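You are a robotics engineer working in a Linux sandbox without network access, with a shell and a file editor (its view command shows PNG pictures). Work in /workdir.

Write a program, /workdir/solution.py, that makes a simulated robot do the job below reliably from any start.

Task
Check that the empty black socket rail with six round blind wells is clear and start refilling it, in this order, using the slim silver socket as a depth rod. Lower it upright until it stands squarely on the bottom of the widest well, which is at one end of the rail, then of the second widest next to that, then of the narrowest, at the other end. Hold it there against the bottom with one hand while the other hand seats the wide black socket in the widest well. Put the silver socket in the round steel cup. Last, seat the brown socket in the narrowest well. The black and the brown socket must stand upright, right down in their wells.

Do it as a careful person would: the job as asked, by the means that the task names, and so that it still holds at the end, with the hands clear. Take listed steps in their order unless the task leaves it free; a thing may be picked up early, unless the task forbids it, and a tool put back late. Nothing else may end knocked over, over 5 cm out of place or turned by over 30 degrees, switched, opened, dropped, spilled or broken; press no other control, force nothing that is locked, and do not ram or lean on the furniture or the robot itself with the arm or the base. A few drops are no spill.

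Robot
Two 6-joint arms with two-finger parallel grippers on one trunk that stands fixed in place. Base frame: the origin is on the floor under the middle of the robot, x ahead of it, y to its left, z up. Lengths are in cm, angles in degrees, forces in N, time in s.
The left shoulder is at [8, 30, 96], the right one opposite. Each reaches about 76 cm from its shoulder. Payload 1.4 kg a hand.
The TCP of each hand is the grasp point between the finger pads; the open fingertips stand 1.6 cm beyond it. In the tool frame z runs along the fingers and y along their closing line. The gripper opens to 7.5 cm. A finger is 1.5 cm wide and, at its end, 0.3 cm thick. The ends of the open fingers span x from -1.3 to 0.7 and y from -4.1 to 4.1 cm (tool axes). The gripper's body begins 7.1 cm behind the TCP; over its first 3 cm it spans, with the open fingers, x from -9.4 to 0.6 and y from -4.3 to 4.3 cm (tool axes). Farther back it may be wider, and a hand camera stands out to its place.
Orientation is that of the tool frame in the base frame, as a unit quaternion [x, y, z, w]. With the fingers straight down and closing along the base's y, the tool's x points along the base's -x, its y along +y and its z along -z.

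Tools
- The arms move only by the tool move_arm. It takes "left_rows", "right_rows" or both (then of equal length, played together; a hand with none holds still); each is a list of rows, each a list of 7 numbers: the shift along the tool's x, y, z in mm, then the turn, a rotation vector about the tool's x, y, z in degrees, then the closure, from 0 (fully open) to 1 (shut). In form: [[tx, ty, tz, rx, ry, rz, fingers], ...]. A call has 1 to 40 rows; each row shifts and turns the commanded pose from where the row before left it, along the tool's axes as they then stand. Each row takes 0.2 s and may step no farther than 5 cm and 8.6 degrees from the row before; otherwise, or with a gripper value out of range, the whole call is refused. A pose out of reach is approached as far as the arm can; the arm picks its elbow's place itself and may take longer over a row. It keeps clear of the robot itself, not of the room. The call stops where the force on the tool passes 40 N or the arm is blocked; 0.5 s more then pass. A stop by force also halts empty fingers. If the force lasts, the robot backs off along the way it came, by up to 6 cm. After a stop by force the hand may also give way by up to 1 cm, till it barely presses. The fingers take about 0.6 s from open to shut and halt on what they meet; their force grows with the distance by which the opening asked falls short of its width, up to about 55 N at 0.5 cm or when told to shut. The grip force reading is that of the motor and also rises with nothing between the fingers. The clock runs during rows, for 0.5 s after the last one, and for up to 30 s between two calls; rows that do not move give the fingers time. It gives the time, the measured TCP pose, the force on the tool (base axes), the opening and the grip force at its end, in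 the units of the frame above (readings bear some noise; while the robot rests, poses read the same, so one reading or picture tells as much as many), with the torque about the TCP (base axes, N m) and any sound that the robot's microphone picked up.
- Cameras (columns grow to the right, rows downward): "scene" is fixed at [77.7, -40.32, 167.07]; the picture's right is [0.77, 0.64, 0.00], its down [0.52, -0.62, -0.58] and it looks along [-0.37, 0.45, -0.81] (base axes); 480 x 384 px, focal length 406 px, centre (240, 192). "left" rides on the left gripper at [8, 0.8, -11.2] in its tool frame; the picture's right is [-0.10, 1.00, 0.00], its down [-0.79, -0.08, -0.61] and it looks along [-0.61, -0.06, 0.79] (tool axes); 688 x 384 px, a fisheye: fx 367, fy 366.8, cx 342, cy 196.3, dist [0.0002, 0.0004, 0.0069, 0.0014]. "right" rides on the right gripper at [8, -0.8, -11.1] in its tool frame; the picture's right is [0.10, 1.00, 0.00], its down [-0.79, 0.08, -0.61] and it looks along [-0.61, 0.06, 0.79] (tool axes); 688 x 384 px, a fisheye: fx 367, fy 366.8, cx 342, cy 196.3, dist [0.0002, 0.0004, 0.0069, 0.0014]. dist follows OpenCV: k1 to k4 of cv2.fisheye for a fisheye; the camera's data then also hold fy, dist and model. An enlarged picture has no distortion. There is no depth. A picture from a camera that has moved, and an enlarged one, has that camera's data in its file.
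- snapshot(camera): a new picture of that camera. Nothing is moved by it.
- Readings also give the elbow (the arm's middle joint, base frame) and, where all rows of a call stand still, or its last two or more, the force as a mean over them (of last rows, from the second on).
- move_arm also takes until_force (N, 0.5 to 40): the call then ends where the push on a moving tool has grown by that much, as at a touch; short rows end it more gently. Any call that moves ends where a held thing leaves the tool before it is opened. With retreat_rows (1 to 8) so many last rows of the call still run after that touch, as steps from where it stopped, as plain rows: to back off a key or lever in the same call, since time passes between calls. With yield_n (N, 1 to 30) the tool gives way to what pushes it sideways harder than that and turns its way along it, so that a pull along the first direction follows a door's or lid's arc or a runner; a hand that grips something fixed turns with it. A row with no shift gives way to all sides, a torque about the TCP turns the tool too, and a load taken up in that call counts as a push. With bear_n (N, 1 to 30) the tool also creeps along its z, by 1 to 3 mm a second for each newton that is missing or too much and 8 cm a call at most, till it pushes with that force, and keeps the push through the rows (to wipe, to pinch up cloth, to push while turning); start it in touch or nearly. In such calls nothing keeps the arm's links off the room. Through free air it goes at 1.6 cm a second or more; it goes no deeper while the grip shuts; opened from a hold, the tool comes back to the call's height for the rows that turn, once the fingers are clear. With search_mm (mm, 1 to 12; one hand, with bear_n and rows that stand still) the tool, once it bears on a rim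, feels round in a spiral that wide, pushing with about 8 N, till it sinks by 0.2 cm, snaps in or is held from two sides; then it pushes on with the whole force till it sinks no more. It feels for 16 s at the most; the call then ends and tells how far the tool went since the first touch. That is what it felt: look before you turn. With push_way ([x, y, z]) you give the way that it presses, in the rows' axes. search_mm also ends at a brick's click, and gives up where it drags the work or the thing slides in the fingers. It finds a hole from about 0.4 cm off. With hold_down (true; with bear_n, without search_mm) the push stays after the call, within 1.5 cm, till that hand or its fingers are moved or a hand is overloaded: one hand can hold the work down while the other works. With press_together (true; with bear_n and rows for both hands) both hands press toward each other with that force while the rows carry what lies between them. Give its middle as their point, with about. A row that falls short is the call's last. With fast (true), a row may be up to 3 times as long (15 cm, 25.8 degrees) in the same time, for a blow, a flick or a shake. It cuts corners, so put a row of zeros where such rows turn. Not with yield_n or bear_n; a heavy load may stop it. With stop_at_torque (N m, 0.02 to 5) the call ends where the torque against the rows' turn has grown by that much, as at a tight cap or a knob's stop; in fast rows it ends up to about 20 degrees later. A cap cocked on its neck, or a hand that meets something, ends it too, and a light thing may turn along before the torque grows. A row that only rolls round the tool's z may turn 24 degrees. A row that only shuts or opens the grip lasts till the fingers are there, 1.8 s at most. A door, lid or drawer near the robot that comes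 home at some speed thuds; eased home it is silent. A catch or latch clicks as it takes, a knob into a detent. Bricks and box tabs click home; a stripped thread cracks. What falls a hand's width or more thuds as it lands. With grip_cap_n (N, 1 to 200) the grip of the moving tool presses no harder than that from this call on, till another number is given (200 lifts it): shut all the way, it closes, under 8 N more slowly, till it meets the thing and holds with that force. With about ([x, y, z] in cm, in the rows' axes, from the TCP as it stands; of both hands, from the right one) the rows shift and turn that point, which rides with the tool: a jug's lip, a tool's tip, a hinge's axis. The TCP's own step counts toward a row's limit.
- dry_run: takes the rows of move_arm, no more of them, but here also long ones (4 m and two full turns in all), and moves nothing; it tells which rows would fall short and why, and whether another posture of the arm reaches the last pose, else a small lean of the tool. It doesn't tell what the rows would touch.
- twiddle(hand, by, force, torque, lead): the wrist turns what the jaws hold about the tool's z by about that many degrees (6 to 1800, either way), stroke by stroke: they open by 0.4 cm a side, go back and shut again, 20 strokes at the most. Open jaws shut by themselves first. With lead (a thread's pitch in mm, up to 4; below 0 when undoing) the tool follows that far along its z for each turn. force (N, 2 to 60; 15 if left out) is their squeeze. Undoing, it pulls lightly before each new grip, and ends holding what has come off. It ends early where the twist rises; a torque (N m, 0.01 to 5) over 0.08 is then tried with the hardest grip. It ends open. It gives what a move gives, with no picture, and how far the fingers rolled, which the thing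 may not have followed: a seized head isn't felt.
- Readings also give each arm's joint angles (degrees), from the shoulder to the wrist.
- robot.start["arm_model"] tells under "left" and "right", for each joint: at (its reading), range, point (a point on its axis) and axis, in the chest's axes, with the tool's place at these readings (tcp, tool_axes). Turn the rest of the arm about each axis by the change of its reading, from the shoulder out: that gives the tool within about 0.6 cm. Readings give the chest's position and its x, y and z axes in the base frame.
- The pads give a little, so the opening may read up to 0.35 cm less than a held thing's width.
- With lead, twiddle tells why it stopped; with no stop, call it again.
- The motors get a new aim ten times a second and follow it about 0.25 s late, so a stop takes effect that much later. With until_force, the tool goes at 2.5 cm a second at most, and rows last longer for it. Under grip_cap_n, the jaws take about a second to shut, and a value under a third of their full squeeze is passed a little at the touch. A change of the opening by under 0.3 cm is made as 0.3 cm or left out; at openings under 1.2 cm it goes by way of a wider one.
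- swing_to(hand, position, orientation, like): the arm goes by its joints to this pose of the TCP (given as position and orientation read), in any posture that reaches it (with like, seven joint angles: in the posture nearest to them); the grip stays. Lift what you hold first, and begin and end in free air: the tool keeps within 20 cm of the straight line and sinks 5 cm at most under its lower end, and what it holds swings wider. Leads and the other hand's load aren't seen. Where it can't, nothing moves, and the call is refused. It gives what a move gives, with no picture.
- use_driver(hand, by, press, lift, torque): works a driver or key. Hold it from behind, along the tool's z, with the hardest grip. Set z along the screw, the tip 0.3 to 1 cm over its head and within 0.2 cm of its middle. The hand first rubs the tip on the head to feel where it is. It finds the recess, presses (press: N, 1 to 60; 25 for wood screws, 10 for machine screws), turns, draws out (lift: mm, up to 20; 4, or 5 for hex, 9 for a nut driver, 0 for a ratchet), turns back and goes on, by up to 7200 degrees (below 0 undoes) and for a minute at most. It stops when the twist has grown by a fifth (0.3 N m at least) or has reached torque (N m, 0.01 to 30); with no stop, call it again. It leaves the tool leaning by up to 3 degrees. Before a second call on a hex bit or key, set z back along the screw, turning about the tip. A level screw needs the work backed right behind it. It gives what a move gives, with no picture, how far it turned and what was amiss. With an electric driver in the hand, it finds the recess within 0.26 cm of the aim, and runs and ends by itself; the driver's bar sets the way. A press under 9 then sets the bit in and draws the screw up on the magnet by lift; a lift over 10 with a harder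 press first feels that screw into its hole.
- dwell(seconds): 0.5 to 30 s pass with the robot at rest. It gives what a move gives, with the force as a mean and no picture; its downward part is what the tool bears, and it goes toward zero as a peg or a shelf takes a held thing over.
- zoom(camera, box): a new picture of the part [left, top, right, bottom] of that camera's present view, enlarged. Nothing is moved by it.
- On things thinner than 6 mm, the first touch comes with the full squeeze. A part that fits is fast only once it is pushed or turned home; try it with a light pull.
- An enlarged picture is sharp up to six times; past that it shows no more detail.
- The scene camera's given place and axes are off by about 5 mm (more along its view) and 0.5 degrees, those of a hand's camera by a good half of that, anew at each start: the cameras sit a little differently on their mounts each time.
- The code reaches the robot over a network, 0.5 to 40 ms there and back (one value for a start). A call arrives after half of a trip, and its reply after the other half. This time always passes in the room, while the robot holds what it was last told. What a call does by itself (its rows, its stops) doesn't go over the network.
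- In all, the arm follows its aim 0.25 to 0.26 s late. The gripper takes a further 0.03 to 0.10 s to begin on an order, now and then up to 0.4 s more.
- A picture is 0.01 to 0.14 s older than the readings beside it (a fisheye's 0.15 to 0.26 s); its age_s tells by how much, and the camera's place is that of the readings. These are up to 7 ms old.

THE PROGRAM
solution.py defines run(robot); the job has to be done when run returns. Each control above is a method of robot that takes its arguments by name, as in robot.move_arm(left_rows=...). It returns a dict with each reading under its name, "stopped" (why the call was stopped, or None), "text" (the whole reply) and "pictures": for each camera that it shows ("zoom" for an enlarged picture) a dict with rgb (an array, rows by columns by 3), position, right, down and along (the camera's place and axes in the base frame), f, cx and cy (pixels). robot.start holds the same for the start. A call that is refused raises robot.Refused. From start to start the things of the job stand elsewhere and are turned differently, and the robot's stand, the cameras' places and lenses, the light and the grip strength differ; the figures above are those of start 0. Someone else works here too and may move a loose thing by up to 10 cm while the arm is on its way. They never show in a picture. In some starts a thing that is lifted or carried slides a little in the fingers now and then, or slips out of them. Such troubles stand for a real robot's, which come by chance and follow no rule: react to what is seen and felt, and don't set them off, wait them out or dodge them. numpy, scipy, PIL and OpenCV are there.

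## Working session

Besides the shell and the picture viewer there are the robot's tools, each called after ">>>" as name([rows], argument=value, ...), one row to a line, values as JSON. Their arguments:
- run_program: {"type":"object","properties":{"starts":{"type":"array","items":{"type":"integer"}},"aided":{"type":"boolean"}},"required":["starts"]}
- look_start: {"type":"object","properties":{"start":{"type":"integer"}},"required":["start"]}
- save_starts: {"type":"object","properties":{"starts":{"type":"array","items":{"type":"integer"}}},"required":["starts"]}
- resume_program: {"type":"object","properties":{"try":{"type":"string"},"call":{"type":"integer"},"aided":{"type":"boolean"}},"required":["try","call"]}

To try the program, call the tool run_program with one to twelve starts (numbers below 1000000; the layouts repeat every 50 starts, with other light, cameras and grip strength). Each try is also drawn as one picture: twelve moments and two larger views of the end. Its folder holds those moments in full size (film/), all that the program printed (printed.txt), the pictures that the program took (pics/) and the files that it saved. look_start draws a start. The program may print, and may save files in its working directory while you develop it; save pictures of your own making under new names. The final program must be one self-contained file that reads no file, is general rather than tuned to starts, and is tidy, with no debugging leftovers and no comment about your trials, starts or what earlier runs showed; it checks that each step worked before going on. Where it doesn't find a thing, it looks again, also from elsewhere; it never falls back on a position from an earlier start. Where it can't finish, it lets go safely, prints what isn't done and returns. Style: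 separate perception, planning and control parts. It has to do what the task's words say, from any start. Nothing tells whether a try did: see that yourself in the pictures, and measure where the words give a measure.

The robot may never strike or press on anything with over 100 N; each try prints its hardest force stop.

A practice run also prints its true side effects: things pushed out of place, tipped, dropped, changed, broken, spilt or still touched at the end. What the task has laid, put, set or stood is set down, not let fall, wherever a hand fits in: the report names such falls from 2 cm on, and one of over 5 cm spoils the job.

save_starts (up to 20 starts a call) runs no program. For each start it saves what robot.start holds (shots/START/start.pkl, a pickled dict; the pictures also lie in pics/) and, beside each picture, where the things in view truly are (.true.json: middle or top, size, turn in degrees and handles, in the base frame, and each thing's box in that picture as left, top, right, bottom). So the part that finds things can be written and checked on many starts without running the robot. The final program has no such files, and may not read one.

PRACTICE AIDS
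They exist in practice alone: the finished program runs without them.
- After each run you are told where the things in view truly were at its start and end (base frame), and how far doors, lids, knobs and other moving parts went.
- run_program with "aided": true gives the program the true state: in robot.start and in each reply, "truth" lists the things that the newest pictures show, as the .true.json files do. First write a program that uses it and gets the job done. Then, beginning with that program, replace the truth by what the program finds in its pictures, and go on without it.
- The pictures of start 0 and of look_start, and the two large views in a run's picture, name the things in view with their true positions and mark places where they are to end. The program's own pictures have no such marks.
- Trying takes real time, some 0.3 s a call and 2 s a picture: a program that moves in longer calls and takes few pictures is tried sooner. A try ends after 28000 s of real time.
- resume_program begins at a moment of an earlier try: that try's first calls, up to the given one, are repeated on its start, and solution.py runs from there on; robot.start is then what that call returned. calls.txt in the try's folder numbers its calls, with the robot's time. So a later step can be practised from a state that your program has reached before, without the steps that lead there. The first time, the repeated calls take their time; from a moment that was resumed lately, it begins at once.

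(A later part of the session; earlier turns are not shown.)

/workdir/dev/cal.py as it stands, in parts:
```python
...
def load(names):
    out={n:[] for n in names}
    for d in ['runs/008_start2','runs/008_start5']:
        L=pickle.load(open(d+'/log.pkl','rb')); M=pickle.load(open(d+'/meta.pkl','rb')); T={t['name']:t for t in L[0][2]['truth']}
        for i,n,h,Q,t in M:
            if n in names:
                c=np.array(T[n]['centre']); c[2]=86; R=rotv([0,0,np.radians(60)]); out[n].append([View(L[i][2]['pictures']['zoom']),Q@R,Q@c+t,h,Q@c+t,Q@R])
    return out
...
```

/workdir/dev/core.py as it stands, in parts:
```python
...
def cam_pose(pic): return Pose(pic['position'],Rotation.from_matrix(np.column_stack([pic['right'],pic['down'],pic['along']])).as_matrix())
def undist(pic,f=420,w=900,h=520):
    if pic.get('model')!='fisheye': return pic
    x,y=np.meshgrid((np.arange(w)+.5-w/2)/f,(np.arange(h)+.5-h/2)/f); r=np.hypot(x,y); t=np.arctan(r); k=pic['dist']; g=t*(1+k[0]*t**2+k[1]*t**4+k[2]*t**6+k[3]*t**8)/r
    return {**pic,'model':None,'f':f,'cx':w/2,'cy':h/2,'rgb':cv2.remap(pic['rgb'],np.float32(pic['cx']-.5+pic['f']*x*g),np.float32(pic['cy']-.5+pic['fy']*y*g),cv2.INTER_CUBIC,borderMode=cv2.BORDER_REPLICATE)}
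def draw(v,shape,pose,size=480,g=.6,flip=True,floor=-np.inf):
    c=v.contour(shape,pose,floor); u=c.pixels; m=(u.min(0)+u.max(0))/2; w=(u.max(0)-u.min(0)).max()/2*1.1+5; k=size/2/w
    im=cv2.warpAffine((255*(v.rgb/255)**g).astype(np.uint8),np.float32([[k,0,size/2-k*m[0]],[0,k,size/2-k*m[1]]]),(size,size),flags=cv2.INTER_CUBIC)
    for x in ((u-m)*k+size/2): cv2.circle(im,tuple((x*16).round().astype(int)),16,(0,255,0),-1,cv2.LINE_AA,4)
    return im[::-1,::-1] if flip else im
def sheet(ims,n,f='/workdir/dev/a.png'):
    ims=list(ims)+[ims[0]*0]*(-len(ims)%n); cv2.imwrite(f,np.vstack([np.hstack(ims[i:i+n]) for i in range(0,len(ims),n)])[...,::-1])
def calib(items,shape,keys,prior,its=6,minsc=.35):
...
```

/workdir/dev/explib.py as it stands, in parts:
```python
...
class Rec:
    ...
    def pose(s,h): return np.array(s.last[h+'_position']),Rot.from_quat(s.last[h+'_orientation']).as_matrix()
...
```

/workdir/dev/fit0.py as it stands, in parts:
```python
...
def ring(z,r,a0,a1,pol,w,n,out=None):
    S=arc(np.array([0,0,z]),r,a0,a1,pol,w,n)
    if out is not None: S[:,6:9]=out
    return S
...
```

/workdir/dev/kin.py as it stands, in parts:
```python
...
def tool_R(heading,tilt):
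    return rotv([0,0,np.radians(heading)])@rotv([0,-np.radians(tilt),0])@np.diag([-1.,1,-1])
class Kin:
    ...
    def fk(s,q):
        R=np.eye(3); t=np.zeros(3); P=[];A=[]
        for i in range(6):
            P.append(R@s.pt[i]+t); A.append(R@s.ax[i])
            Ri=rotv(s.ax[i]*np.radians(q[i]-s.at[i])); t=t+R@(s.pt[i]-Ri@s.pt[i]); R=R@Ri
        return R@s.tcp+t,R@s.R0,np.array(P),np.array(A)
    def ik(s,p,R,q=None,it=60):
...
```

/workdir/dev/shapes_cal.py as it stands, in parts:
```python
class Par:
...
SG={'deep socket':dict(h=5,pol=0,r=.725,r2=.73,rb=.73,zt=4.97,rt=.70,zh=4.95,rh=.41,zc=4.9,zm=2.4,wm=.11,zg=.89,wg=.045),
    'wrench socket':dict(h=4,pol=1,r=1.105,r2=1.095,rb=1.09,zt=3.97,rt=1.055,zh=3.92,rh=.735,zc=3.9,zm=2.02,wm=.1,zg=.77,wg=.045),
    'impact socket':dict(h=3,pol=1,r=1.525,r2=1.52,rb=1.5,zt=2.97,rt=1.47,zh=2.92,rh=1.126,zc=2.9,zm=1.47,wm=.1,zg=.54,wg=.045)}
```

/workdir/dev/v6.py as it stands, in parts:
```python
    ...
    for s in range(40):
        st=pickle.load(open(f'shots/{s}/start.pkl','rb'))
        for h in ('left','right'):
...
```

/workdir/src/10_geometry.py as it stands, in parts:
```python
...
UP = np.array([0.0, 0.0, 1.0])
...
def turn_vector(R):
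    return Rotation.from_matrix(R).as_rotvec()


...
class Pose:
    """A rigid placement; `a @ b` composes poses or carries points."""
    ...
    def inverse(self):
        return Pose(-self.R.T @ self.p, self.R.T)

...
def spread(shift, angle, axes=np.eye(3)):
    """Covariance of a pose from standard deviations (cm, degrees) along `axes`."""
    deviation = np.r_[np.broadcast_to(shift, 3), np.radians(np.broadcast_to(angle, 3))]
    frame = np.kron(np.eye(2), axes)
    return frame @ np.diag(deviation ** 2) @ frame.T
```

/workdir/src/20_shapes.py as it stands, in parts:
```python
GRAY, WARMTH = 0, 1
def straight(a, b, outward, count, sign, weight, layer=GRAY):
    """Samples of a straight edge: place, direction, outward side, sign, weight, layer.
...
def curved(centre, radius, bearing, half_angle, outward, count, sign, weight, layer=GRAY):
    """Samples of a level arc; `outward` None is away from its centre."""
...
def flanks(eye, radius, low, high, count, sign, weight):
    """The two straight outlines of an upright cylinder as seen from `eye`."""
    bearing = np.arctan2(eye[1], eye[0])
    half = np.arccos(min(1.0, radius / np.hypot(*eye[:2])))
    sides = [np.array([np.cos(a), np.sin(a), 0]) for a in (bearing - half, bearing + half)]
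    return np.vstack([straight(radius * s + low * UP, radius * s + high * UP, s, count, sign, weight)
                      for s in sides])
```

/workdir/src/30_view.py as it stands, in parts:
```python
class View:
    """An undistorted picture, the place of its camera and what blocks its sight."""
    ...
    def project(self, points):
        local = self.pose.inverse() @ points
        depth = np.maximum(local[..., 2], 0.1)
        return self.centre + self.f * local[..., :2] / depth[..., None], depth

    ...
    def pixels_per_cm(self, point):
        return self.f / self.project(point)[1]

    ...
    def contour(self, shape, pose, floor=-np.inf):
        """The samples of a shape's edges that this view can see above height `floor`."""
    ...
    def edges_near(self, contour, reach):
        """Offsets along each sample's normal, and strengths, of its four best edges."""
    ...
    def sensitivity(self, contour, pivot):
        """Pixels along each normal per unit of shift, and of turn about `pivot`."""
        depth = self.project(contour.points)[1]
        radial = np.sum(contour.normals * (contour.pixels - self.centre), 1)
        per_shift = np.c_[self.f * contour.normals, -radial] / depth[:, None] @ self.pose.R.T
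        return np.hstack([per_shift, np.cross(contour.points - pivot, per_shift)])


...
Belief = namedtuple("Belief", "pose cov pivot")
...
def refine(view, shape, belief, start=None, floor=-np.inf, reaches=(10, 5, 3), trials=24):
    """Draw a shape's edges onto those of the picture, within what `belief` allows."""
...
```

```bash
cd /workdir && cat > dev/v11.py <<'E'
exec(open('dev/core.py').read())
L=pickle.load(open('runs/007_start5/log.pkl','rb')); last=L[0][2]; ims=[]
for i,(n,kw,o) in enumerate(L):
    if 'left_position' in o: last=o
    if n in('snapshot','zoom'):
        h=kw['camera']; pic=list(o['pictures'].values())[0]
        tool=Pose(last[h+'_position'],Rotation.from_quat(last[h+'_orientation']).as_matrix()); m=tool.inverse()@cam_pose(pic)
        print(i,n,kw,last[h+'_grip_width'],m.p,m.R[:,2].round(3),pic['f'])
E
python3 dev/v11.py
```

```text
7 snapshot {'camera': 'left'} 7.51 [  8.12   0.66 -11.16] [-0.61 -0.06  0.79] 367.0
11 snapshot {'camera': 'left'} 7.51 [  8.13   0.71 -11.22] [-0.61 -0.06  0.79] 367.0
15 snapshot {'camera': 'left'} 7.51 [  8.1    0.78 -11.16] [-0.61 -0.06  0.79] 367.0
19 snapshot {'camera': 'left'} 7.51 [  8.08   0.77 -11.23] [-0.61 -0.06  0.79] 367.0
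23 snapshot {'camera': 'left'} 7.51 [  8.09   0.72 -11.17] [-0.61 -0.06  0.79] 367.0
27 snapshot {'camera': 'left'} 7.51 [  8.09   0.7  -11.17] [-0.61 -0.06  0.79] 367.0
32 snapshot {'camera': 'left'} 7.51 [  8.18   0.8  -11.14] [-0.61 -0.06  0.79] 367.0
34 snapshot {'camera': 'left'} 5.59 [  8.14   0.75 -11.16] [-0.61 -0.06  0.79] 367.0
36 snapshot {'camera': 'left'} 3.81 [  8.12   0.75 -11.17] [-0.61 -0.06  0.79] 367.0
38 snapshot {'camera': 'left'} 3.0 [  8.14   0.77 -11.17] [-0.61 -0.06  0.79] 367.0
40 snapshot {'camera': 'left'} 2.3 [  8.13   0.77 -11.16] [-0.61 -0.06  0.79] 367.0
42 snapshot {'camera': 'left'} 1.51 [  8.14   0.8  -11.14] [-0.61 -0.06  0.79] 367.0
44 snapshot {'camera': 'left'} 0.0 [  8.14   0.8  -11.14] [-0.61 -0.06  0.79] 367.0
45 zoom {'camera': 'left', 'box': [282, 90, 402, 210]} 0.0 [  8.14   0.8  -11.14] [-0.61 -0.06  0.79] 2026.2
49 snapshot {'camera': 'right'} 7.51 [  8.07  -0.72 -11.07] [-0.61  0.06  0.79] 367.0
53 snapshot {'camera': 'right'} 7.51 [  8.06  -0.74 -11.09] [-0.61  0.06  0.79] 367.0
57 snapshot {'camera': 'right'} 7.51 [  8.07  -0.73 -11.17] [-0.61  0.06  0.79] 367.0
61 snapshot {'camera': 'right'} 7.51 [  8.06  -0.76 -11.09] [-0.61  0.06  0.79] 367.0
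65 snapshot {'camera': 'right'} 7.51 [  8.05  -0.72 -11.04] [-0.61  0.06  0.79] 367.0
69 snapshot {'camera': 'right'} 7.51 [  8.07  -0.69 -11.11] [-0.61  0.06  0.79] 367.0
73 snapshot {'camera': 'right'} 7.51 [  8.11  -0.74 -11.14] [-0.61  0.06  0.79] 367.0
77 snapshot {'camera': 'right'} 7.51 [  8.11  -0.69 -11.14] [-0.61  0.06  0.79] 367.0
82 snapshot {'camera': 'right'} 7.51 [  8.06  -0.76 -11.07] [-0.61  0.06  0.79] 367.0
84 snapshot {'camera': 'right'} 5.59 [  8.05  -0.77 -11.05] [-0.61  0.06  0.79] 367.0
86 snapshot {'camera': 'right'} 3.81 [  8.07  -0.74 -11.07] [-0.61  0.06  0.79] 367.0
88 snapshot {'camera': 'right'} 3.0 [  8.07  -0.74 -11.06] [-0.61  0.06  0.79] 367.0
90 snapshot {'camera': 'right'} 2.3 [  8.08  -0.74 -11.06] [-0.61  0.06  0.79] 367.0
92 snapshot {'camera': 'right'} 1.51 [  8.08  -0.74 -11.06] [-0.61  0.06  0.79] 367.0
94 snapshot {'camera': 'right'} 0.0 [  8.08  -0.74 -11.05] [-0.61  0.06  0.79] 367.0
95 zoom {'camera': 'right', 'box': [282, 90, 402, 210]} 0.0 [  8.08  -0.74 -11.05] [-0.61  0.06  0.79] 2026.2
```

View /workdir/runs/007_start5/pics/051_zoom.png

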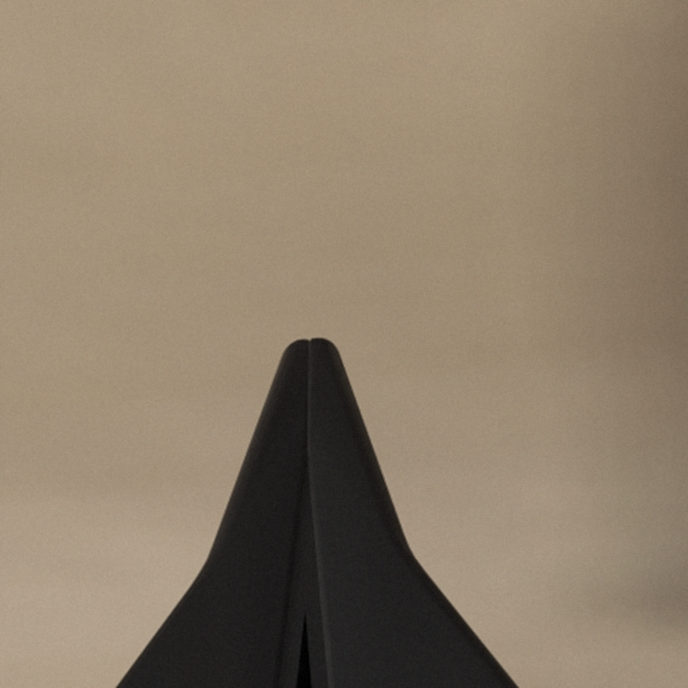

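View /workdir/runs/007_start5/pics/041_left.png

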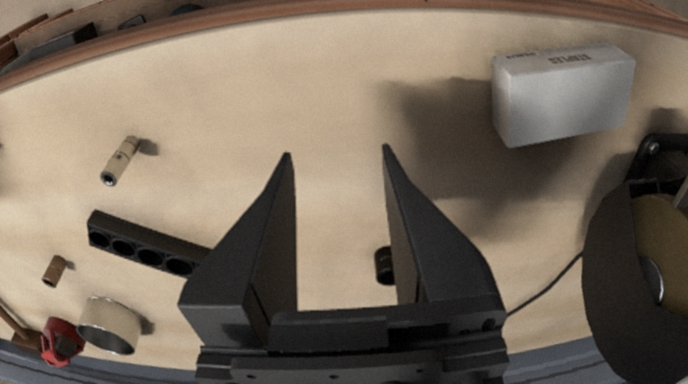

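```bash
cd /workdir && cat > dev/cal3.py <<'E'
exec(open('dev/core.py').read())
def finger_edges(w,g):
    S=[]
    for s in (-1,1):
        P=lambda x,y,z:(x,s*(w/2+y),z)
        S+=[straight(P(g['xa'],g['ta'],1.35),P(g['xb'],g['tb'],-.5),(0,s,0),20,1,1),
            straight(P(g['xc'],g['yc'],1.35),P(g['xd'],g['yc'],-1.5),(0,-s,0),20,1,1),
            straight(P(.4,.06,g['ze']),P(.4,.16,g['ze']),(1,0,1),3,1,2)]
    return np.vstack(S)
G=dict(xa=.5,ta=.25,xb=.6,tb=.65,xc=-.5,xd=-2.3,yc=0.,ze=1.6)
def mk(o,pic,h):
    tool=Pose(o[h+'_position'],Rotation.from_quat(o[h+'_orientation']).as_matrix()); return View(undist(pic,f=700,w=700,h=420),tool.inverse()@cam_pose(pic)),o[h+'_grip_width']
L=pickle.load(open('runs/007_start5/log.pkl','rb')); groups=[]
for h,ids in (('left',[32,34,36,38,40]),('right',[82,84,86,88,90])):
    groups.append([mk(L[i-1][2],L[i][2]['pictures'][h],h) for i in ids])
for s in range(40):
    st=pickle.load(open(f'shots/{s}/start.pkl','rb'))
    for h in ('left','right'): groups.append([mk(st,st['pictures'][h],h)])
keys=list(G); g0=dict(G); poses=[Pose() for _ in groups]
for it in range(10):
    Hs=np.diag([.4**-2]*len(keys)); bs=-Hs@np.array([G[k]-g0[k] for k in keys]); scs=[]
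    for n,grp in enumerate(groups):
        v,w=grp[0]; sh=Par(lambda e,g:finger_edges(w,g),G); b=Belief(Pose(),spread(.3,.3),np.zeros(3))
        m=refine(v,sh,b,reaches=(30,14,6,3),trials=60); scs.append(m.score)
        if it<3 or n>1 or True: poses[n]=m.pose
        if m.score<(.45 if it<3 else .8): continue
        A=np.linalg.inv(b.cov); x0=np.r_[m.pose.p,turn_vector(m.pose.R)]; r=-A@x0; B=0
        for v,w in grp:
            sh=Par(lambda e,g:finger_edges(w,g),G); c=v.contour(sh,m.pose); off,st=v.edges_near(c,12); J=v.sensitivity(c,m.pose.p); sc=4 if it<5 else 1.5
            cl=1/(1+(off/sc)**2); j=(st*cl).argmax(1); ar=np.arange(len(j)); ww=c.weight*(st*cl**2)[ar,j]/sc**2*(10 if n<2 else 1); off=off[ar,j]
            Jg=np.array([np.sum((v.project(m.pose@finger_edges(w,{**G,k:G[k]+1e-4})[c.seen,:3])[0]-c.pixels)*c.normals,1)/1e-4 for k in keys]).T
            A=A+J.T@(J*ww[:,None]); B=B+J.T@(Jg*ww[:,None]); r=r+J.T@(ww*off); Hs+=Jg.T@(Jg*ww[:,None]); bs+=Jg.T@(ww*off)
        X=np.linalg.solve(A,B); Hs-=B.T@X; bs-=X.T@r
    d=np.linalg.solve(Hs,bs)
    for k,x in zip(keys,d): G[k]+=x
    scs=np.array(scs); P=np.array([p.p for p in poses])[scs>.8]
    print({k:round(float(x),3) for k,x in G.items()},(scs>.8).sum(),np.median(scs).round(2),P.mean(0),P.std(0))
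print(scs); print(abs(P).max(0))
ims=[]
for n,k in ((0,0),(0,2),(1,0),(1,4),(2,0),(3,0)):
    v,w=groups[n][k]; ims.append(draw(v,Par(lambda e,g:finger_edges(w,g),G),poses[n]))
sheet(ims,3)
E
python3 dev/cal3.py
```

```text
{'xa': 0.598, 'ta': 0.305, 'xb': 0.633, 'tb': 0.637, 'xc': -0.799, 'xd': -2.871, 'yc': 0.014, 'ze': 1.847} 0 0.41 [nan nan nan] [nan nan nan]
{'xa': 0.623, 'ta': 0.288, 'xb': 0.633, 'tb': 0.609, 'xc': -0.908, 'xd': -2.951, 'yc': 0.025, 'ze': 1.834} 8 0.69 [-0.1   0.05  0.06] [0.16 0.16 0.25]
{'xa': 0.61, 'ta': 0.285, 'xb': 0.618, 'tb': 0.607, 'xc': -0.963, 'xd': -2.973, 'yc': 0.029, 'ze': 1.804} 15 0.71 [0.01 0.01 0.03] [0.24 0.18 0.21]
{'xa': 0.601, 'ta': 0.286, 'xb': 0.605, 'tb': 0.61, 'xc': -1.025, 'xd': -2.971, 'yc': 0.031, 'ze': 1.795} 14 0.7 [-0.02 -0.    0.05] [0.2  0.18 0.2 ]
{'xa': 0.583, 'ta': 0.285, 'xb': 0.589, 'tb': 0.608, 'xc': -1.058, 'xd': -2.969, 'yc': 0.032, 'ze': 1.759} 10 0.69 [-0.03  0.04  0.05] [0.19 0.19 0.21]
{'xa': 0.57, 'ta': 0.279, 'xb': 0.575, 'tb': 0.603, 'xc': -1.054, 'xd': -3.005, 'yc': 0.031, 'ze': 1.721} 9 0.68 [-0.02  0.02  0.06] [0.2  0.19 0.22]
{'xa': 0.587, 'ta': 0.281, 'xb': 0.59, 'tb': 0.605, 'xc': -1.031, 'xd': -3.016, 'yc': 0.03, 'ze': 1.763} 12 0.69 [0.05 0.   0.07] [0.21 0.2  0.19]
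{'xa': 0.596, 'ta': 0.28, 'xb': 0.6, 'tb': 0.603, 'xc': -1.011, 'xd': -3.012, 'yc': 0.03, 'ze': 1.774} 12 0.7 [0.03 0.   0.04] [0.21 0.2  0.19]
{'xa': 0.604, 'ta': 0.277, 'xb': 0.607, 'tb': 0.6, 'xc': -0.983, 'xd': -2.996, 'yc': 0.029, 'ze': 1.768} 13 0.7 [ 0.02 -0.    0.02] [0.2  0.19 0.2 ]
{'xa': 0.608, 'ta': 0.276, 'xb': 0.61, 'tb': 0.6, 'xc': -0.974, 'xd': -2.995, 'yc': 0.029, 'ze': 1.772} 13 0.69 [ 0.02 -0.    0.04] [0.2  0.19 0.2 ]
[0.87 0.95 0.78 0.64 0.36 0.6  0.59 0.84 0.66 0.77 0.51 0.62 0.7  0.76 0.64 0.78 0.73 0.58 0.8  0.59 0.78 0.56 0.84 0.57 0.69 0.62 0.7  0.85 0.81 0.79 0.82 0.6  0.65
 0.67 0.7  0.79 0.35 0.59 0.62 0.79 0.8  0.62 0.68 0.59 0.85 0.69 0.61 0.74 0.79 0.55 0.77 0.46 0.34 0.77 0.69 0.72 0.72 0.63 0.83 0.64 0.75 0.57 0.73 0.77 0.83 0.61
 0.43 0.59 0.58 0.65 0.76 0.72 0.68 0.76 0.78 0.58 0.77 0.56 0.53 0.81 0.59 0.83]
[0.39 0.27 0.48]/workdir/dev/cal3.py:37: RuntimeWarning: Mean of empty slice.
  print({k:round(float(x),3) for k,x in G.items()},(scs>.8).sum(),np.median(scs).round(2),P.mean(0),P.std(0))
numpy/_core/_methods.py:136: RuntimeWarning: invalid value encountered in divide
  ret = um.true_divide(
numpy/_core/_methods.py:222: RuntimeWarning: Degrees of freedom <= 0 for slice
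  ret = _var(a, axis=axis, dtype=dtype, out=out, ddof=ddof,
numpy/_core/_methods.py:180: RuntimeWarning: invalid value encountered in divide
  arrmean = um.true_divide(arrmean, div, out=arrmean,
numpy/_core/_methods.py:211: RuntimeWarning: invalid value encountered in divide
  ret = um.true_divide(
```

View /workdir/dev/a.png

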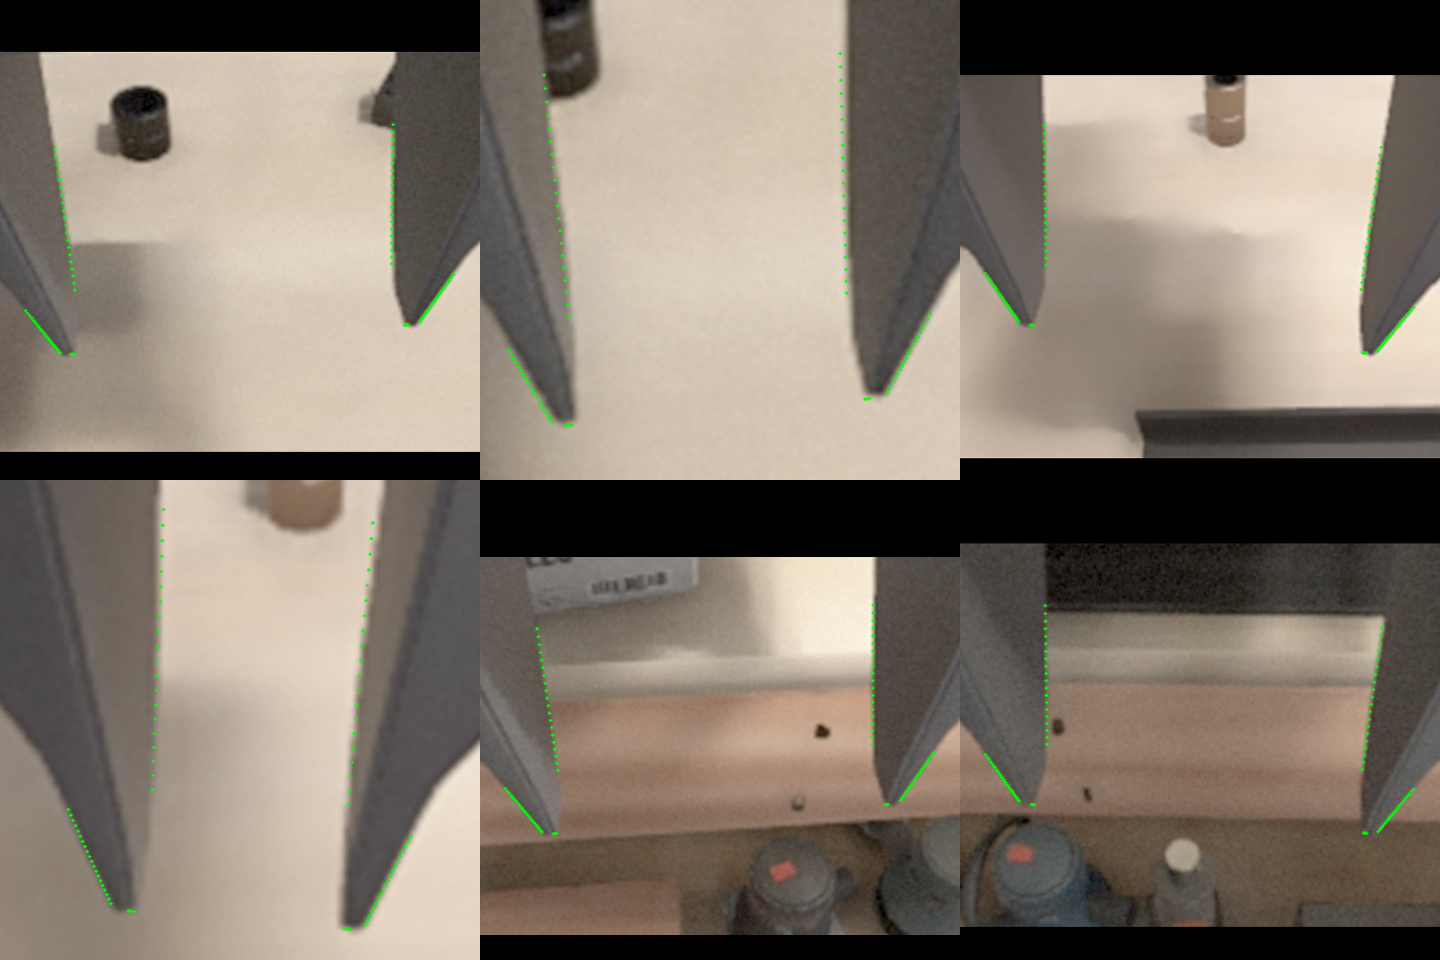

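```bash
cd /workdir && sed -i "s/P(.4,.06,g\['ze'\]),P(.4,.16,g\['ze'\])/P(.6,.08,g['ze']),P(.6,.18,g['ze'])/; s/G=dict(xa=.5.*/G=dict(xa=.6,ta=.27,xb=.6,tb=.6,xc=-.97,xd=-3,yc=0.03,ze=1.6)/; s/(.45 if it<3 else .8)/.55/; s/scs>.8/scs>.55/g; s/\[32,34,36,38,40\]/[32]/; s/\[82,84,86,88,90\]/[82]/; s/range(10)/range(5)/" dev/cal3.py && sed -i "s/^keys=list(G)/keys=['ta','tb','xc','xd','ze']/" dev/cal3.py && python3 dev/cal3.py | head -6
cat > dev/cal4.py <<'E'
exec(open('dev/core.py').read()); sys.path.insert(0,'dev'); import fit0
D,G=pickle.load(open('dev/G.pkl','rb'))
def item(v0,R,t): 
    p=Pose(t,R); return [View(undist(v0.pic),cam_pose(v0.pic)),p,Belief(p,spread(1.5,[4,4,.01],p.R),p.p)]
ims=[]
for n in SG:
    I=[item(*x[:3]) for x in D[n]]; sh=Par(socket_edges,SG[n])
    print(n,len(I),[int(x[0].pixels_per_cm(x[1].p)) for x in I])
    calib(I,sh,[k for k in SG[n] if k not in('h','pol')],dict(zt=.02,r=.01),its=8,minsc=.3)
    I.sort(key=lambda x:-x[0].pixels_per_cm(x[1].p))
    ims+=[draw(x[0],sh,x[1],size=400,g=.7) for x in I[:3]+I[-1:]]
sheet(ims,4)
E
python3 dev/cal4.py
```

```text
{'xa': 0.6, 'ta': 0.292, 'xb': 0.6, 'tb': 0.624, 'xc': -0.926, 'xd': -3.0, 'yc': 0.03, 'ze': 1.548} 71 0.66 [ 0.05 -0.01 -0.04] [0.21 0.17 0.28]
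{'xa': 0.6, 'ta': 0.298, 'xb': 0.6, 'tb': 0.629, 'xc': -0.933, 'xd': -3.016, 'yc': 0.03, 'ze': 1.539} 73 0.71 [ 0.01 -0.01 -0.  ] [0.21 0.16 0.27]
{'xa': 0.6, 'ta': 0.298, 'xb': 0.6, 'tb': 0.629, 'xc': -0.935, 'xd': -3.016, 'yc': 0.03, 'ze': 1.536} 74 0.72 [ 0.01 -0.01 -0.  ] [0.21 0.16 0.27]
{'xa': 0.6, 'ta': 0.299, 'xb': 0.6, 'tb': 0.63, 'xc': -0.934, 'xd': -3.016, 'yc': 0.03, 'ze': 1.536} 73 0.72 [ 0.01 -0.01 -0.  ] [0.21 0.16 0.27]
{'xa': 0.6, 'ta': 0.299, 'xb': 0.6, 'tb': 0.63, 'xc': -0.933, 'xd': -3.016, 'yc': 0.03, 'ze': 1.535} 73 0.72 [ 0.01 -0.01 -0.  ] [0.21 0.16 0.27]
[0.88 0.95 0.81 0.65 0.34 0.6  0.56 0.83 0.69 0.8  0.4  0.59 0.74 0.78 0.64 0.75 0.75 0.6  0.85 0.59 0.79 0.59 0.81 0.59 0.76 0.6  0.72 0.88 0.82 0.82 0.8  0.6  0.69
deep socket 10 [37, 76, 78, 82, 85, 31, 75, 77, 80, 75]
{'h': 5.0, 'pol': 0.0, 'r': 0.738, 'r2': 0.743, 'rb': 0.751, 'zt': 4.961, 'rt': 0.711, 'zh': 4.938, 'rh': 0.393, 'zc': 4.971, 'zm': 2.479, 'wm': 0.126, 'zg': 0.916, 'wg': 0.048} 0.653 [0.8  0.7  0.66 0.62 0.63 0.7  0.57 0.69 0.57 0.58]
wrench socket 6 [40, 81, 85, 28, 81, 80]
{'h': 4.0, 'pol': 1.0, 'r': 1.11, 'r2': 1.105, 'rb': 1.075, 'zt': 3.965, 'rt': 1.044, 'zh': 3.886, 'rh': 0.719, 'zc': 3.862, 'zm': 2.061, 'wm': 0.141, 'zg': 0.808, 'wg': 0.036} 0.691 [0.76 0.69 0.67 0.77 0.59 0.66]
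impact socket 6 [35, 74, 84, 33, 77, 80]
{'h': 3.0, 'pol': 1.0, 'r': 1.537, 'r2': 1.529, 'rb': 1.496, 'zt': 2.948, 'rt': 1.487, 'zh': 2.878, 'rh': 1.089, 'zc': 2.844, 'zm': 1.408, 'wm': 0.011, 'zg': 0.534, 'wg': 0.037} 0.657 [0.78 0.56 0.68 0.65 0.63 0.64]Traceback (most recent call last):
  File "/workdir/dev/cal3.py", line 41, in <module>
    v,w=groups[n][k]; ims.append(draw(v,Par(lambda e,g:finger_edges(w,g),G),poses[n]))
        ~~~~~~~~~^^^
IndexError: list index out of range
```

View /workdir/dev/a.png

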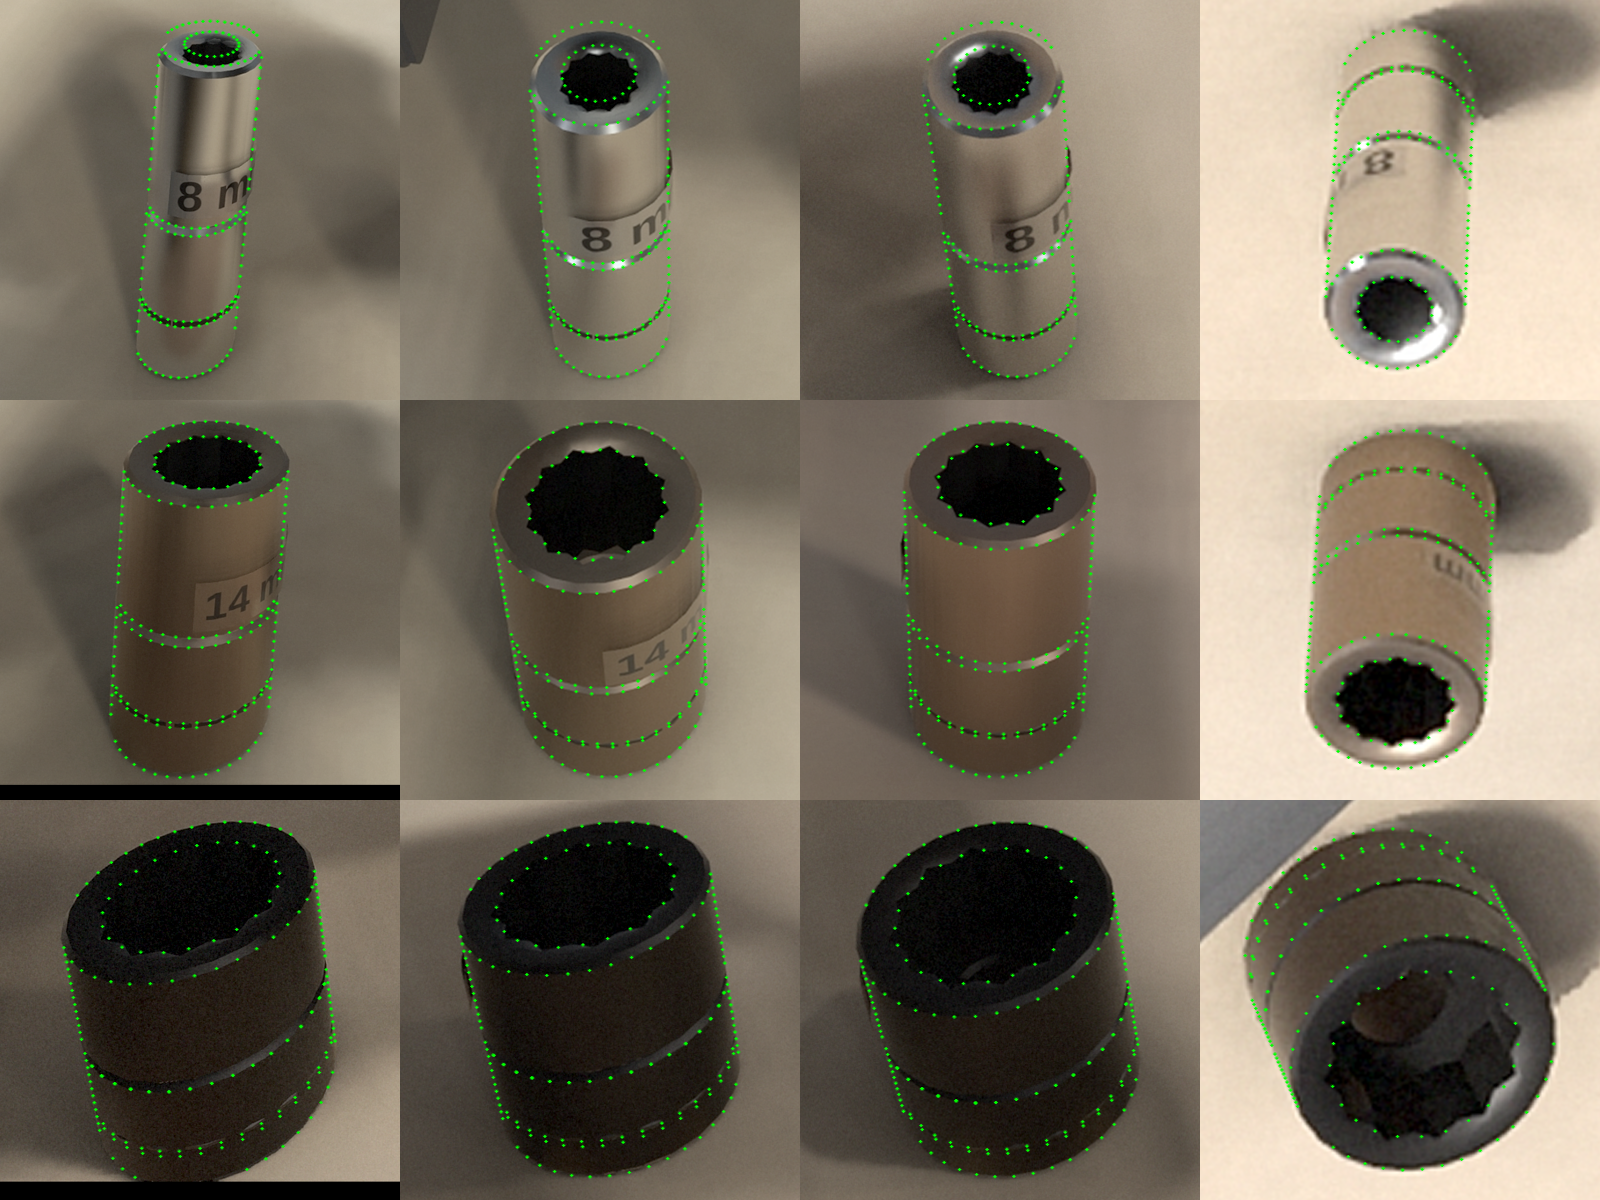

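```bash
cd /workdir && cat > dev/cal4.py <<'E'
exec(open('dev/core.py').read()); sys.path.insert(0,'dev'); import fit0
D,G=pickle.load(open('dev/G.pkl','rb'))
def item(v0,R,t): 
    p=Pose(t,R); return [View(undist(v0.pic),cam_pose(v0.pic)),p,Belief(p,spread(1.5,[4,4,.01],p.R),p.p)]
def socket_edges(eye,g):
    a=np.arctan2(eye[1],eye[0]); s=g['pol']; h=g['h']; r=g['r']; ring=lambda z,rad,b,half,out,n,sg,w,l=GRAY: curved(z*UP,rad,b,half,out,n,sg,w,l)
    S=[flanks(eye,r,g['zm']+.05,h-.15,14,s,1),flanks(eye,r,.1,g['zm']-g['wm']-.05,12,s,1),ring(.03,g['rb'],a,1.25,-UP,16,s,1),ring(h-.02,g['rt'],a+np.pi,1.25,UP,16,s,1),
       ring(g['zh'],g['rh'],a,np.pi,None,24,1,1),ring(g['zc'],r,a,1.25,-UP,16,0,.7),
       ring(g['zm'],r,a,1.25,UP,16,0,.5),ring(g['zm']-g['wm'],r,a,1.25,UP,16,0,.5),
       ring(g['zg']+g['wg'],r,a,1.25,UP,16,1,.5),ring(g['zg']-g['wg'],r,a,1.25,-UP,16,1,.5)]
    return np.vstack(S)
SG={'deep socket':dict(h=5,pol=0,r=.75,rb=.75,rt=.70,zh=4.92,rh=.43,zc=4.88,zm=2.55,wm=.125,zg=.94,wg=.045),
    'wrench socket':dict(h=4,pol=1,r=1.105,rb=1.08,rt=1.04,zh=3.9,rh=.73,zc=3.87,zm=2.06,wm=.13,zg=.8,wg=.04),
    'impact socket':dict(h=3,pol=1,r=1.53,rb=1.5,rt=1.47,zh=2.9,rh=1.1,zc=2.87,zm=1.55,wm=.13,zg=.55,wg=.04)}
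ims=[]
for n in SG:
    I=[item(*x[:3]) for x in D[n]]; sh=Par(socket_edges,SG[n])
    for s in (2,5):
        L=pickle.load(open(f'runs/008_start{s}/log.pkl','rb')); T={t['name']:t for t in L[0][2]['truth']}
        for (i,nn,h,*_) in pickle.load(open(f'runs/008_start{s}/meta.pkl','rb')):
            if nn==n and h=='scene':
                pic=L[i][2]['pictures']['zoom']; v=View(pic,cam_pose(pic)); p=Pose([*T[n]['centre'][:2],86]); b=Belief(p,spread([1,1,.4],[.5,.5,.01]),p.p)
                m=refine(v,sh,b,reaches=(40,20,8,4),trials=400); I.append([v,m.pose,Belief(m.pose,b.cov,m.pose.p)])
    for x in I: x[1]=refine(x[0],sh,x[2],x[1],reaches=(24,10,4),trials=300).pose
    calib(I,sh,[k for k in SG[n] if k not in('h','pol')],{k:.05 for k in SG[n]},its=8,minsc=.3)
    I.sort(key=lambda x:-x[0].pixels_per_cm(x[1].p))
    ims+=[draw(x[0],sh,x[1],size=320,g=.7) for x in I[:3]+I[-2:]]
sheet(ims,5)
E
python3 dev/cal4.py
```

```text
{'h': 5.0, 'pol': 0.0, 'r': 0.771, 'rb': 0.765, 'rt': 0.707, 'zh': 4.914, 'rh': 0.421, 'zc': 4.906, 'zm': 2.538, 'wm': 0.139, 'zg': 0.941, 'wg': 0.049} 0.75 [0.9  0.74 0.88 0.81 0.74 0.72 0.74 0.87 0.71 0.77 0.4  0.72]
{'h': 4.0, 'pol': 1.0, 'r': 1.118, 'rb': 1.092, 'rt': 1.052, 'zh': 3.899, 'rh': 0.721, 'zc': 3.879, 'zm': 2.065, 'wm': 0.138, 'zg': 0.808, 'wg': 0.042} 0.715 [0.78 0.69 0.68 0.81 0.56 0.63 0.78 0.81]
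{'h': 3.0, 'pol': 1.0, 'r': 1.569, 'rb': 1.55, 'rt': 1.528, 'zh': 2.922, 'rh': 1.105, 'zc': 2.892, 'zm': 1.551, 'wm': 0.139, 'zg': 0.529, 'wg': 0.024} 0.651 [0.78 0.53 0.62 0.64 0.62 0.6  0.78 0.64]
```

View /workdir/dev/a.png

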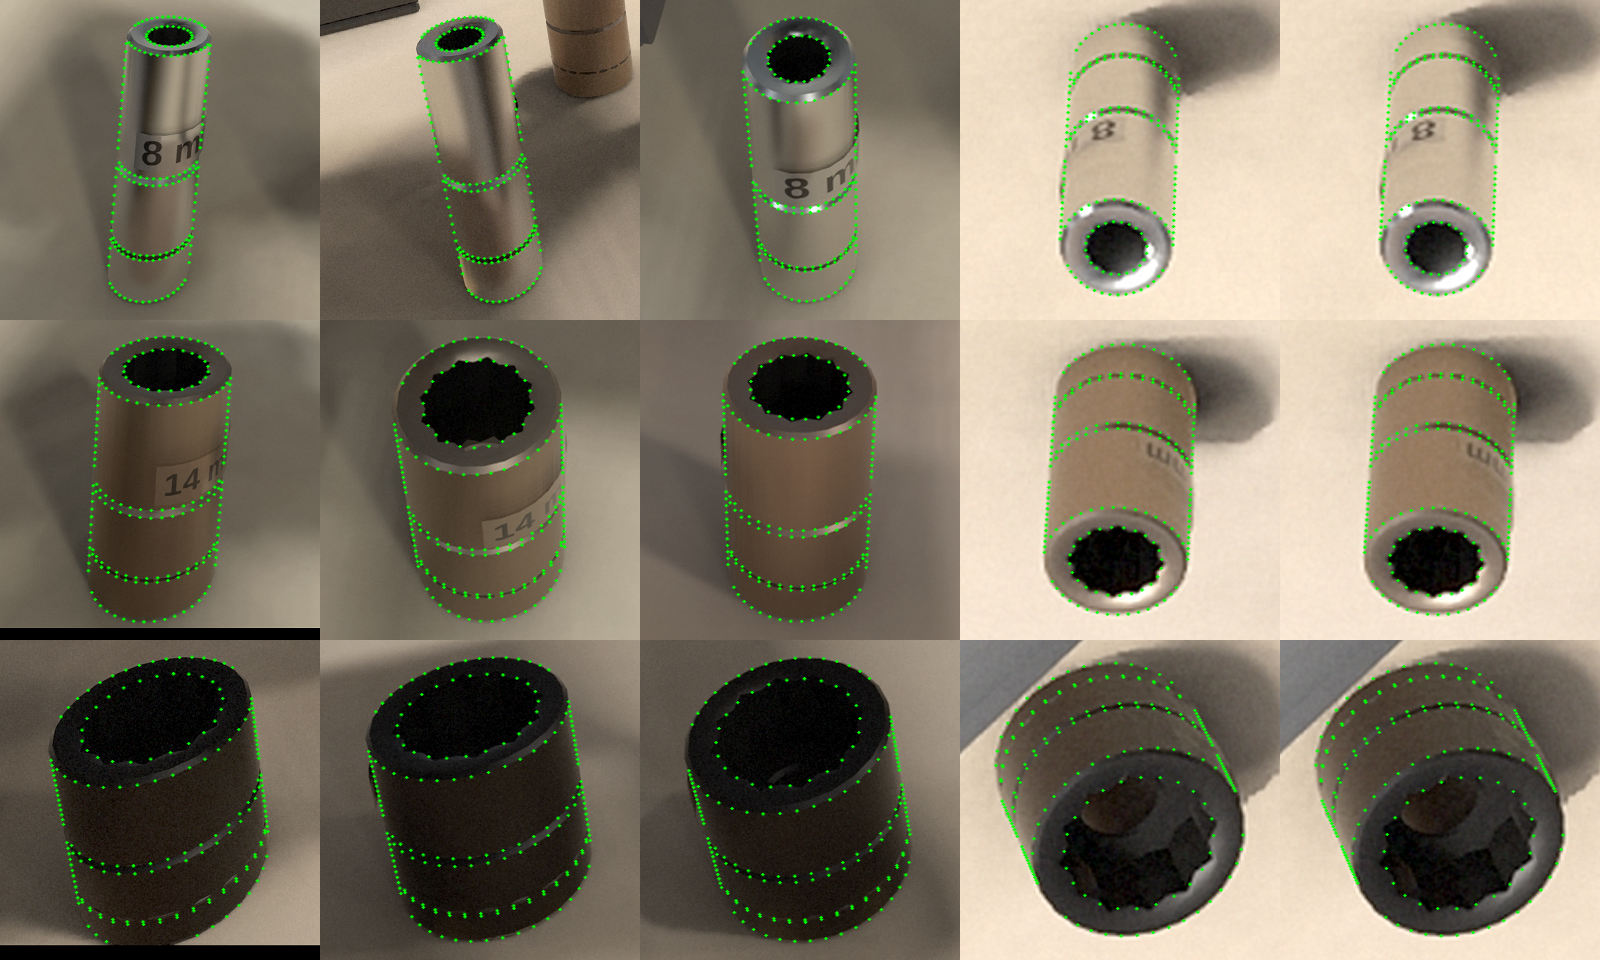

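```bash
cd /workdir && cat > dev/v12.py <<'E'
import sys,pickle; sys.path.insert(0,'dev')
from kin import *
np.set_printoptions(suppress=True,precision=2,linewidth=170)
st=pickle.load(open('shots/0/start.pkl','rb')); m=st['arm_model']['right']
for k,v in m.items(): print(k,v)
k=Kin(st,'right')
for tilt,r,z in ((25,35,90),(25,50,90),(25,55,90),(25,56.5,90),(50,35,90),(50,40,90),(50,60,90),(50,66,90),(50,67.5,90),(0,20,104),(20,22,104),(35,28,104),(65,72,92)):
    q,e=k.ik(np.array([6+r,-30,z]),tool_R(0,tilt)); P=k.fk(q)[2]
    print(tilt,r,z,q,round(e,2),'slack',(np.linalg.norm(P[2]-P[1])+np.linalg.norm(P[3]-P[2])-np.linalg.norm(P[3]-P[1])).round(2),P[2],P[3])
C=np.array([pickle.load(open(f'shots/{s}/start.pkl','rb'))['pictures']['scene']['position'] for s in range(40)]); print(C.round().astype(int).tolist())
print(np.array([pickle.load(open(f'shots/{s}/start.pkl','rb'))['chest position'] for s in range(40)]).std(0))
E
python3 dev/v12.py
```

```text
at [-0.3, 7.83, 0.0, 118.24, 53.21, 89.65, -0.31]
range [[-148.0, 173.0], [-88.0, 118.0], [0.0, 0.0], [2.0, 175.0], [-88.0, 88.0], [2.0, 178.0], [-118.0, 118.0]]
point [[6.0, -30.0, -4.09], [8.0, -30.01, 0.0], [8.0, -30.01, 0.0], [11.6, -30.03, 26.15], [34.93, -30.15, 16.58], [38.98, -30.17, 9.23], [35.07, -30.13, 5.65]]
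axis [[0.0, 0.0, 1.0], [0.0052, 1.0, 0.0], [0.0, 0.0, 0.0], [0.0052, 1.0, 0.0], [0.0052, 1.0, 0.0], [-0.9999, 0.0052, -0.0125], [0.0125, 0.006, -0.9999]]
slides [False, False, False, False, False, False, False]
tcp [30.83, -30.05, -7.5]
tool_axes [[-0.9999, -0.0003, -0.0125], [-0.0003, 1.0, 0.006], [0.0125, 0.006, -0.9999]]
25 35 90 [  0.05   6.8  116.85  31.35  90.02   0.05] 0.0 slack 19.5 [ 11.12 -30.03 122.21] [ 34.83 -30.   113.64]
25 50 90 [ 0.03 39.45 70.57 44.98 90.01  0.03] 0.0 slack 6.21 [ 24.77 -30.02 116.38] [ 49.83 -30.   113.64]
25 55 90 [ 0.03 55.56 42.03 57.4  90.01  0.03] 0.0 slack 1.56 [ 29.76 -30.02 110.92] [ 54.83 -30.   113.64]
25 56.5 90 [ 0.03 65.47 22.95 66.56 90.01  0.03] 0.01 slack 0.17 [ 32.   -30.02 106.96] [ 56.32 -30.   113.63]
50 35 90 [  0.06  -8.74 144.29  -5.55  90.05   0.04] 0.01 slack 29.98 [  3.98 -30.03 122.09] [ 25.42 -30.01 108.81]
50 40 90 [  0.05   2.53 133.77  -6.31  90.04   0.04] 0.01 slack 25.78 [  9.16 -30.03 122.37] [ 30.42 -30.01 108.81]
50 60 90 [ 0.03 43.13 75.45 11.41 90.02  0.02] 0.0 slack 7.29 [ 26.04 -30.02 115.26] [ 50.42 -30.01 108.81]
50 66 90 [ 0.03 61.58 41.61 26.8  90.02  0.02] 0.0 slack 1.51 [ 31.21 -30.02 108.56] [ 56.42 -30.   108.81]
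50 67.5 90 [ 0.03 72.67 19.77 37.54 90.02  0.02] 0.01 slack 0.07 [ 33.19 -30.02 103.86] [ 57.92 -30.   108.81]
0 20 104 [ 0.06 -4.67 95.32 88.   90.    0.07] 0.74 slack 12.52 [  5.84 -30.03 122.31] [ 30.4  -30.   128.03]
20 22 104 [  0.08 -18.32 105.91  72.4   90.02   0.08] 0.0 slack 15.79 [ -0.3  -30.04 121.06] [ 23.92 -30.01 128.08]
35 28 104 [  0.07 -19.52 111.09  53.42  90.04   0.06] 0.0 slack 17.51 [ -0.83 -30.04 120.88] [ 23.82 -30.01 126.21]
65 72 92 [ 0.02 70.71 29.81 14.47 90.02  0.01] 0.0 slack 0.5 [ 32.91 -30.02 104.72] [ 58.08 -30.01 106.14]
[[78, -40, 167], [22, 58, 157], [76, -57, 153], [52, 45, 170], [19, 47, 166], [15, 39, 169], [75, -54, 155], [71, 64, 161], [25, 42, 169], [42, 64, 148], [88, -26, 165], [91, 50, 151], [77, -48, 158], [81, 42, 161], [48, 61, 154], [67, -52, 162], [79, -40, 163], [24, 62, 152], [23, 51, 163], [29, 57, 155], [94, 50, 146], [17, 54, 158], [68, -61, 148], [65, -58, 162], [63, -56, 158], [78, -37, 164], [80, -55, 144], [80, -61, 146], [80, -50, 165], [86, 44, 166], [65, -52, 167], [71, -70, 146], [31, 56, 162], [60, -48, 164], [71, 52, 158], [68, -52, 165], [21, -53, 163], [69, -64, 158], [12, -44, 165], [61, 61, 151]]
[0.01 0.01 0.01]
```

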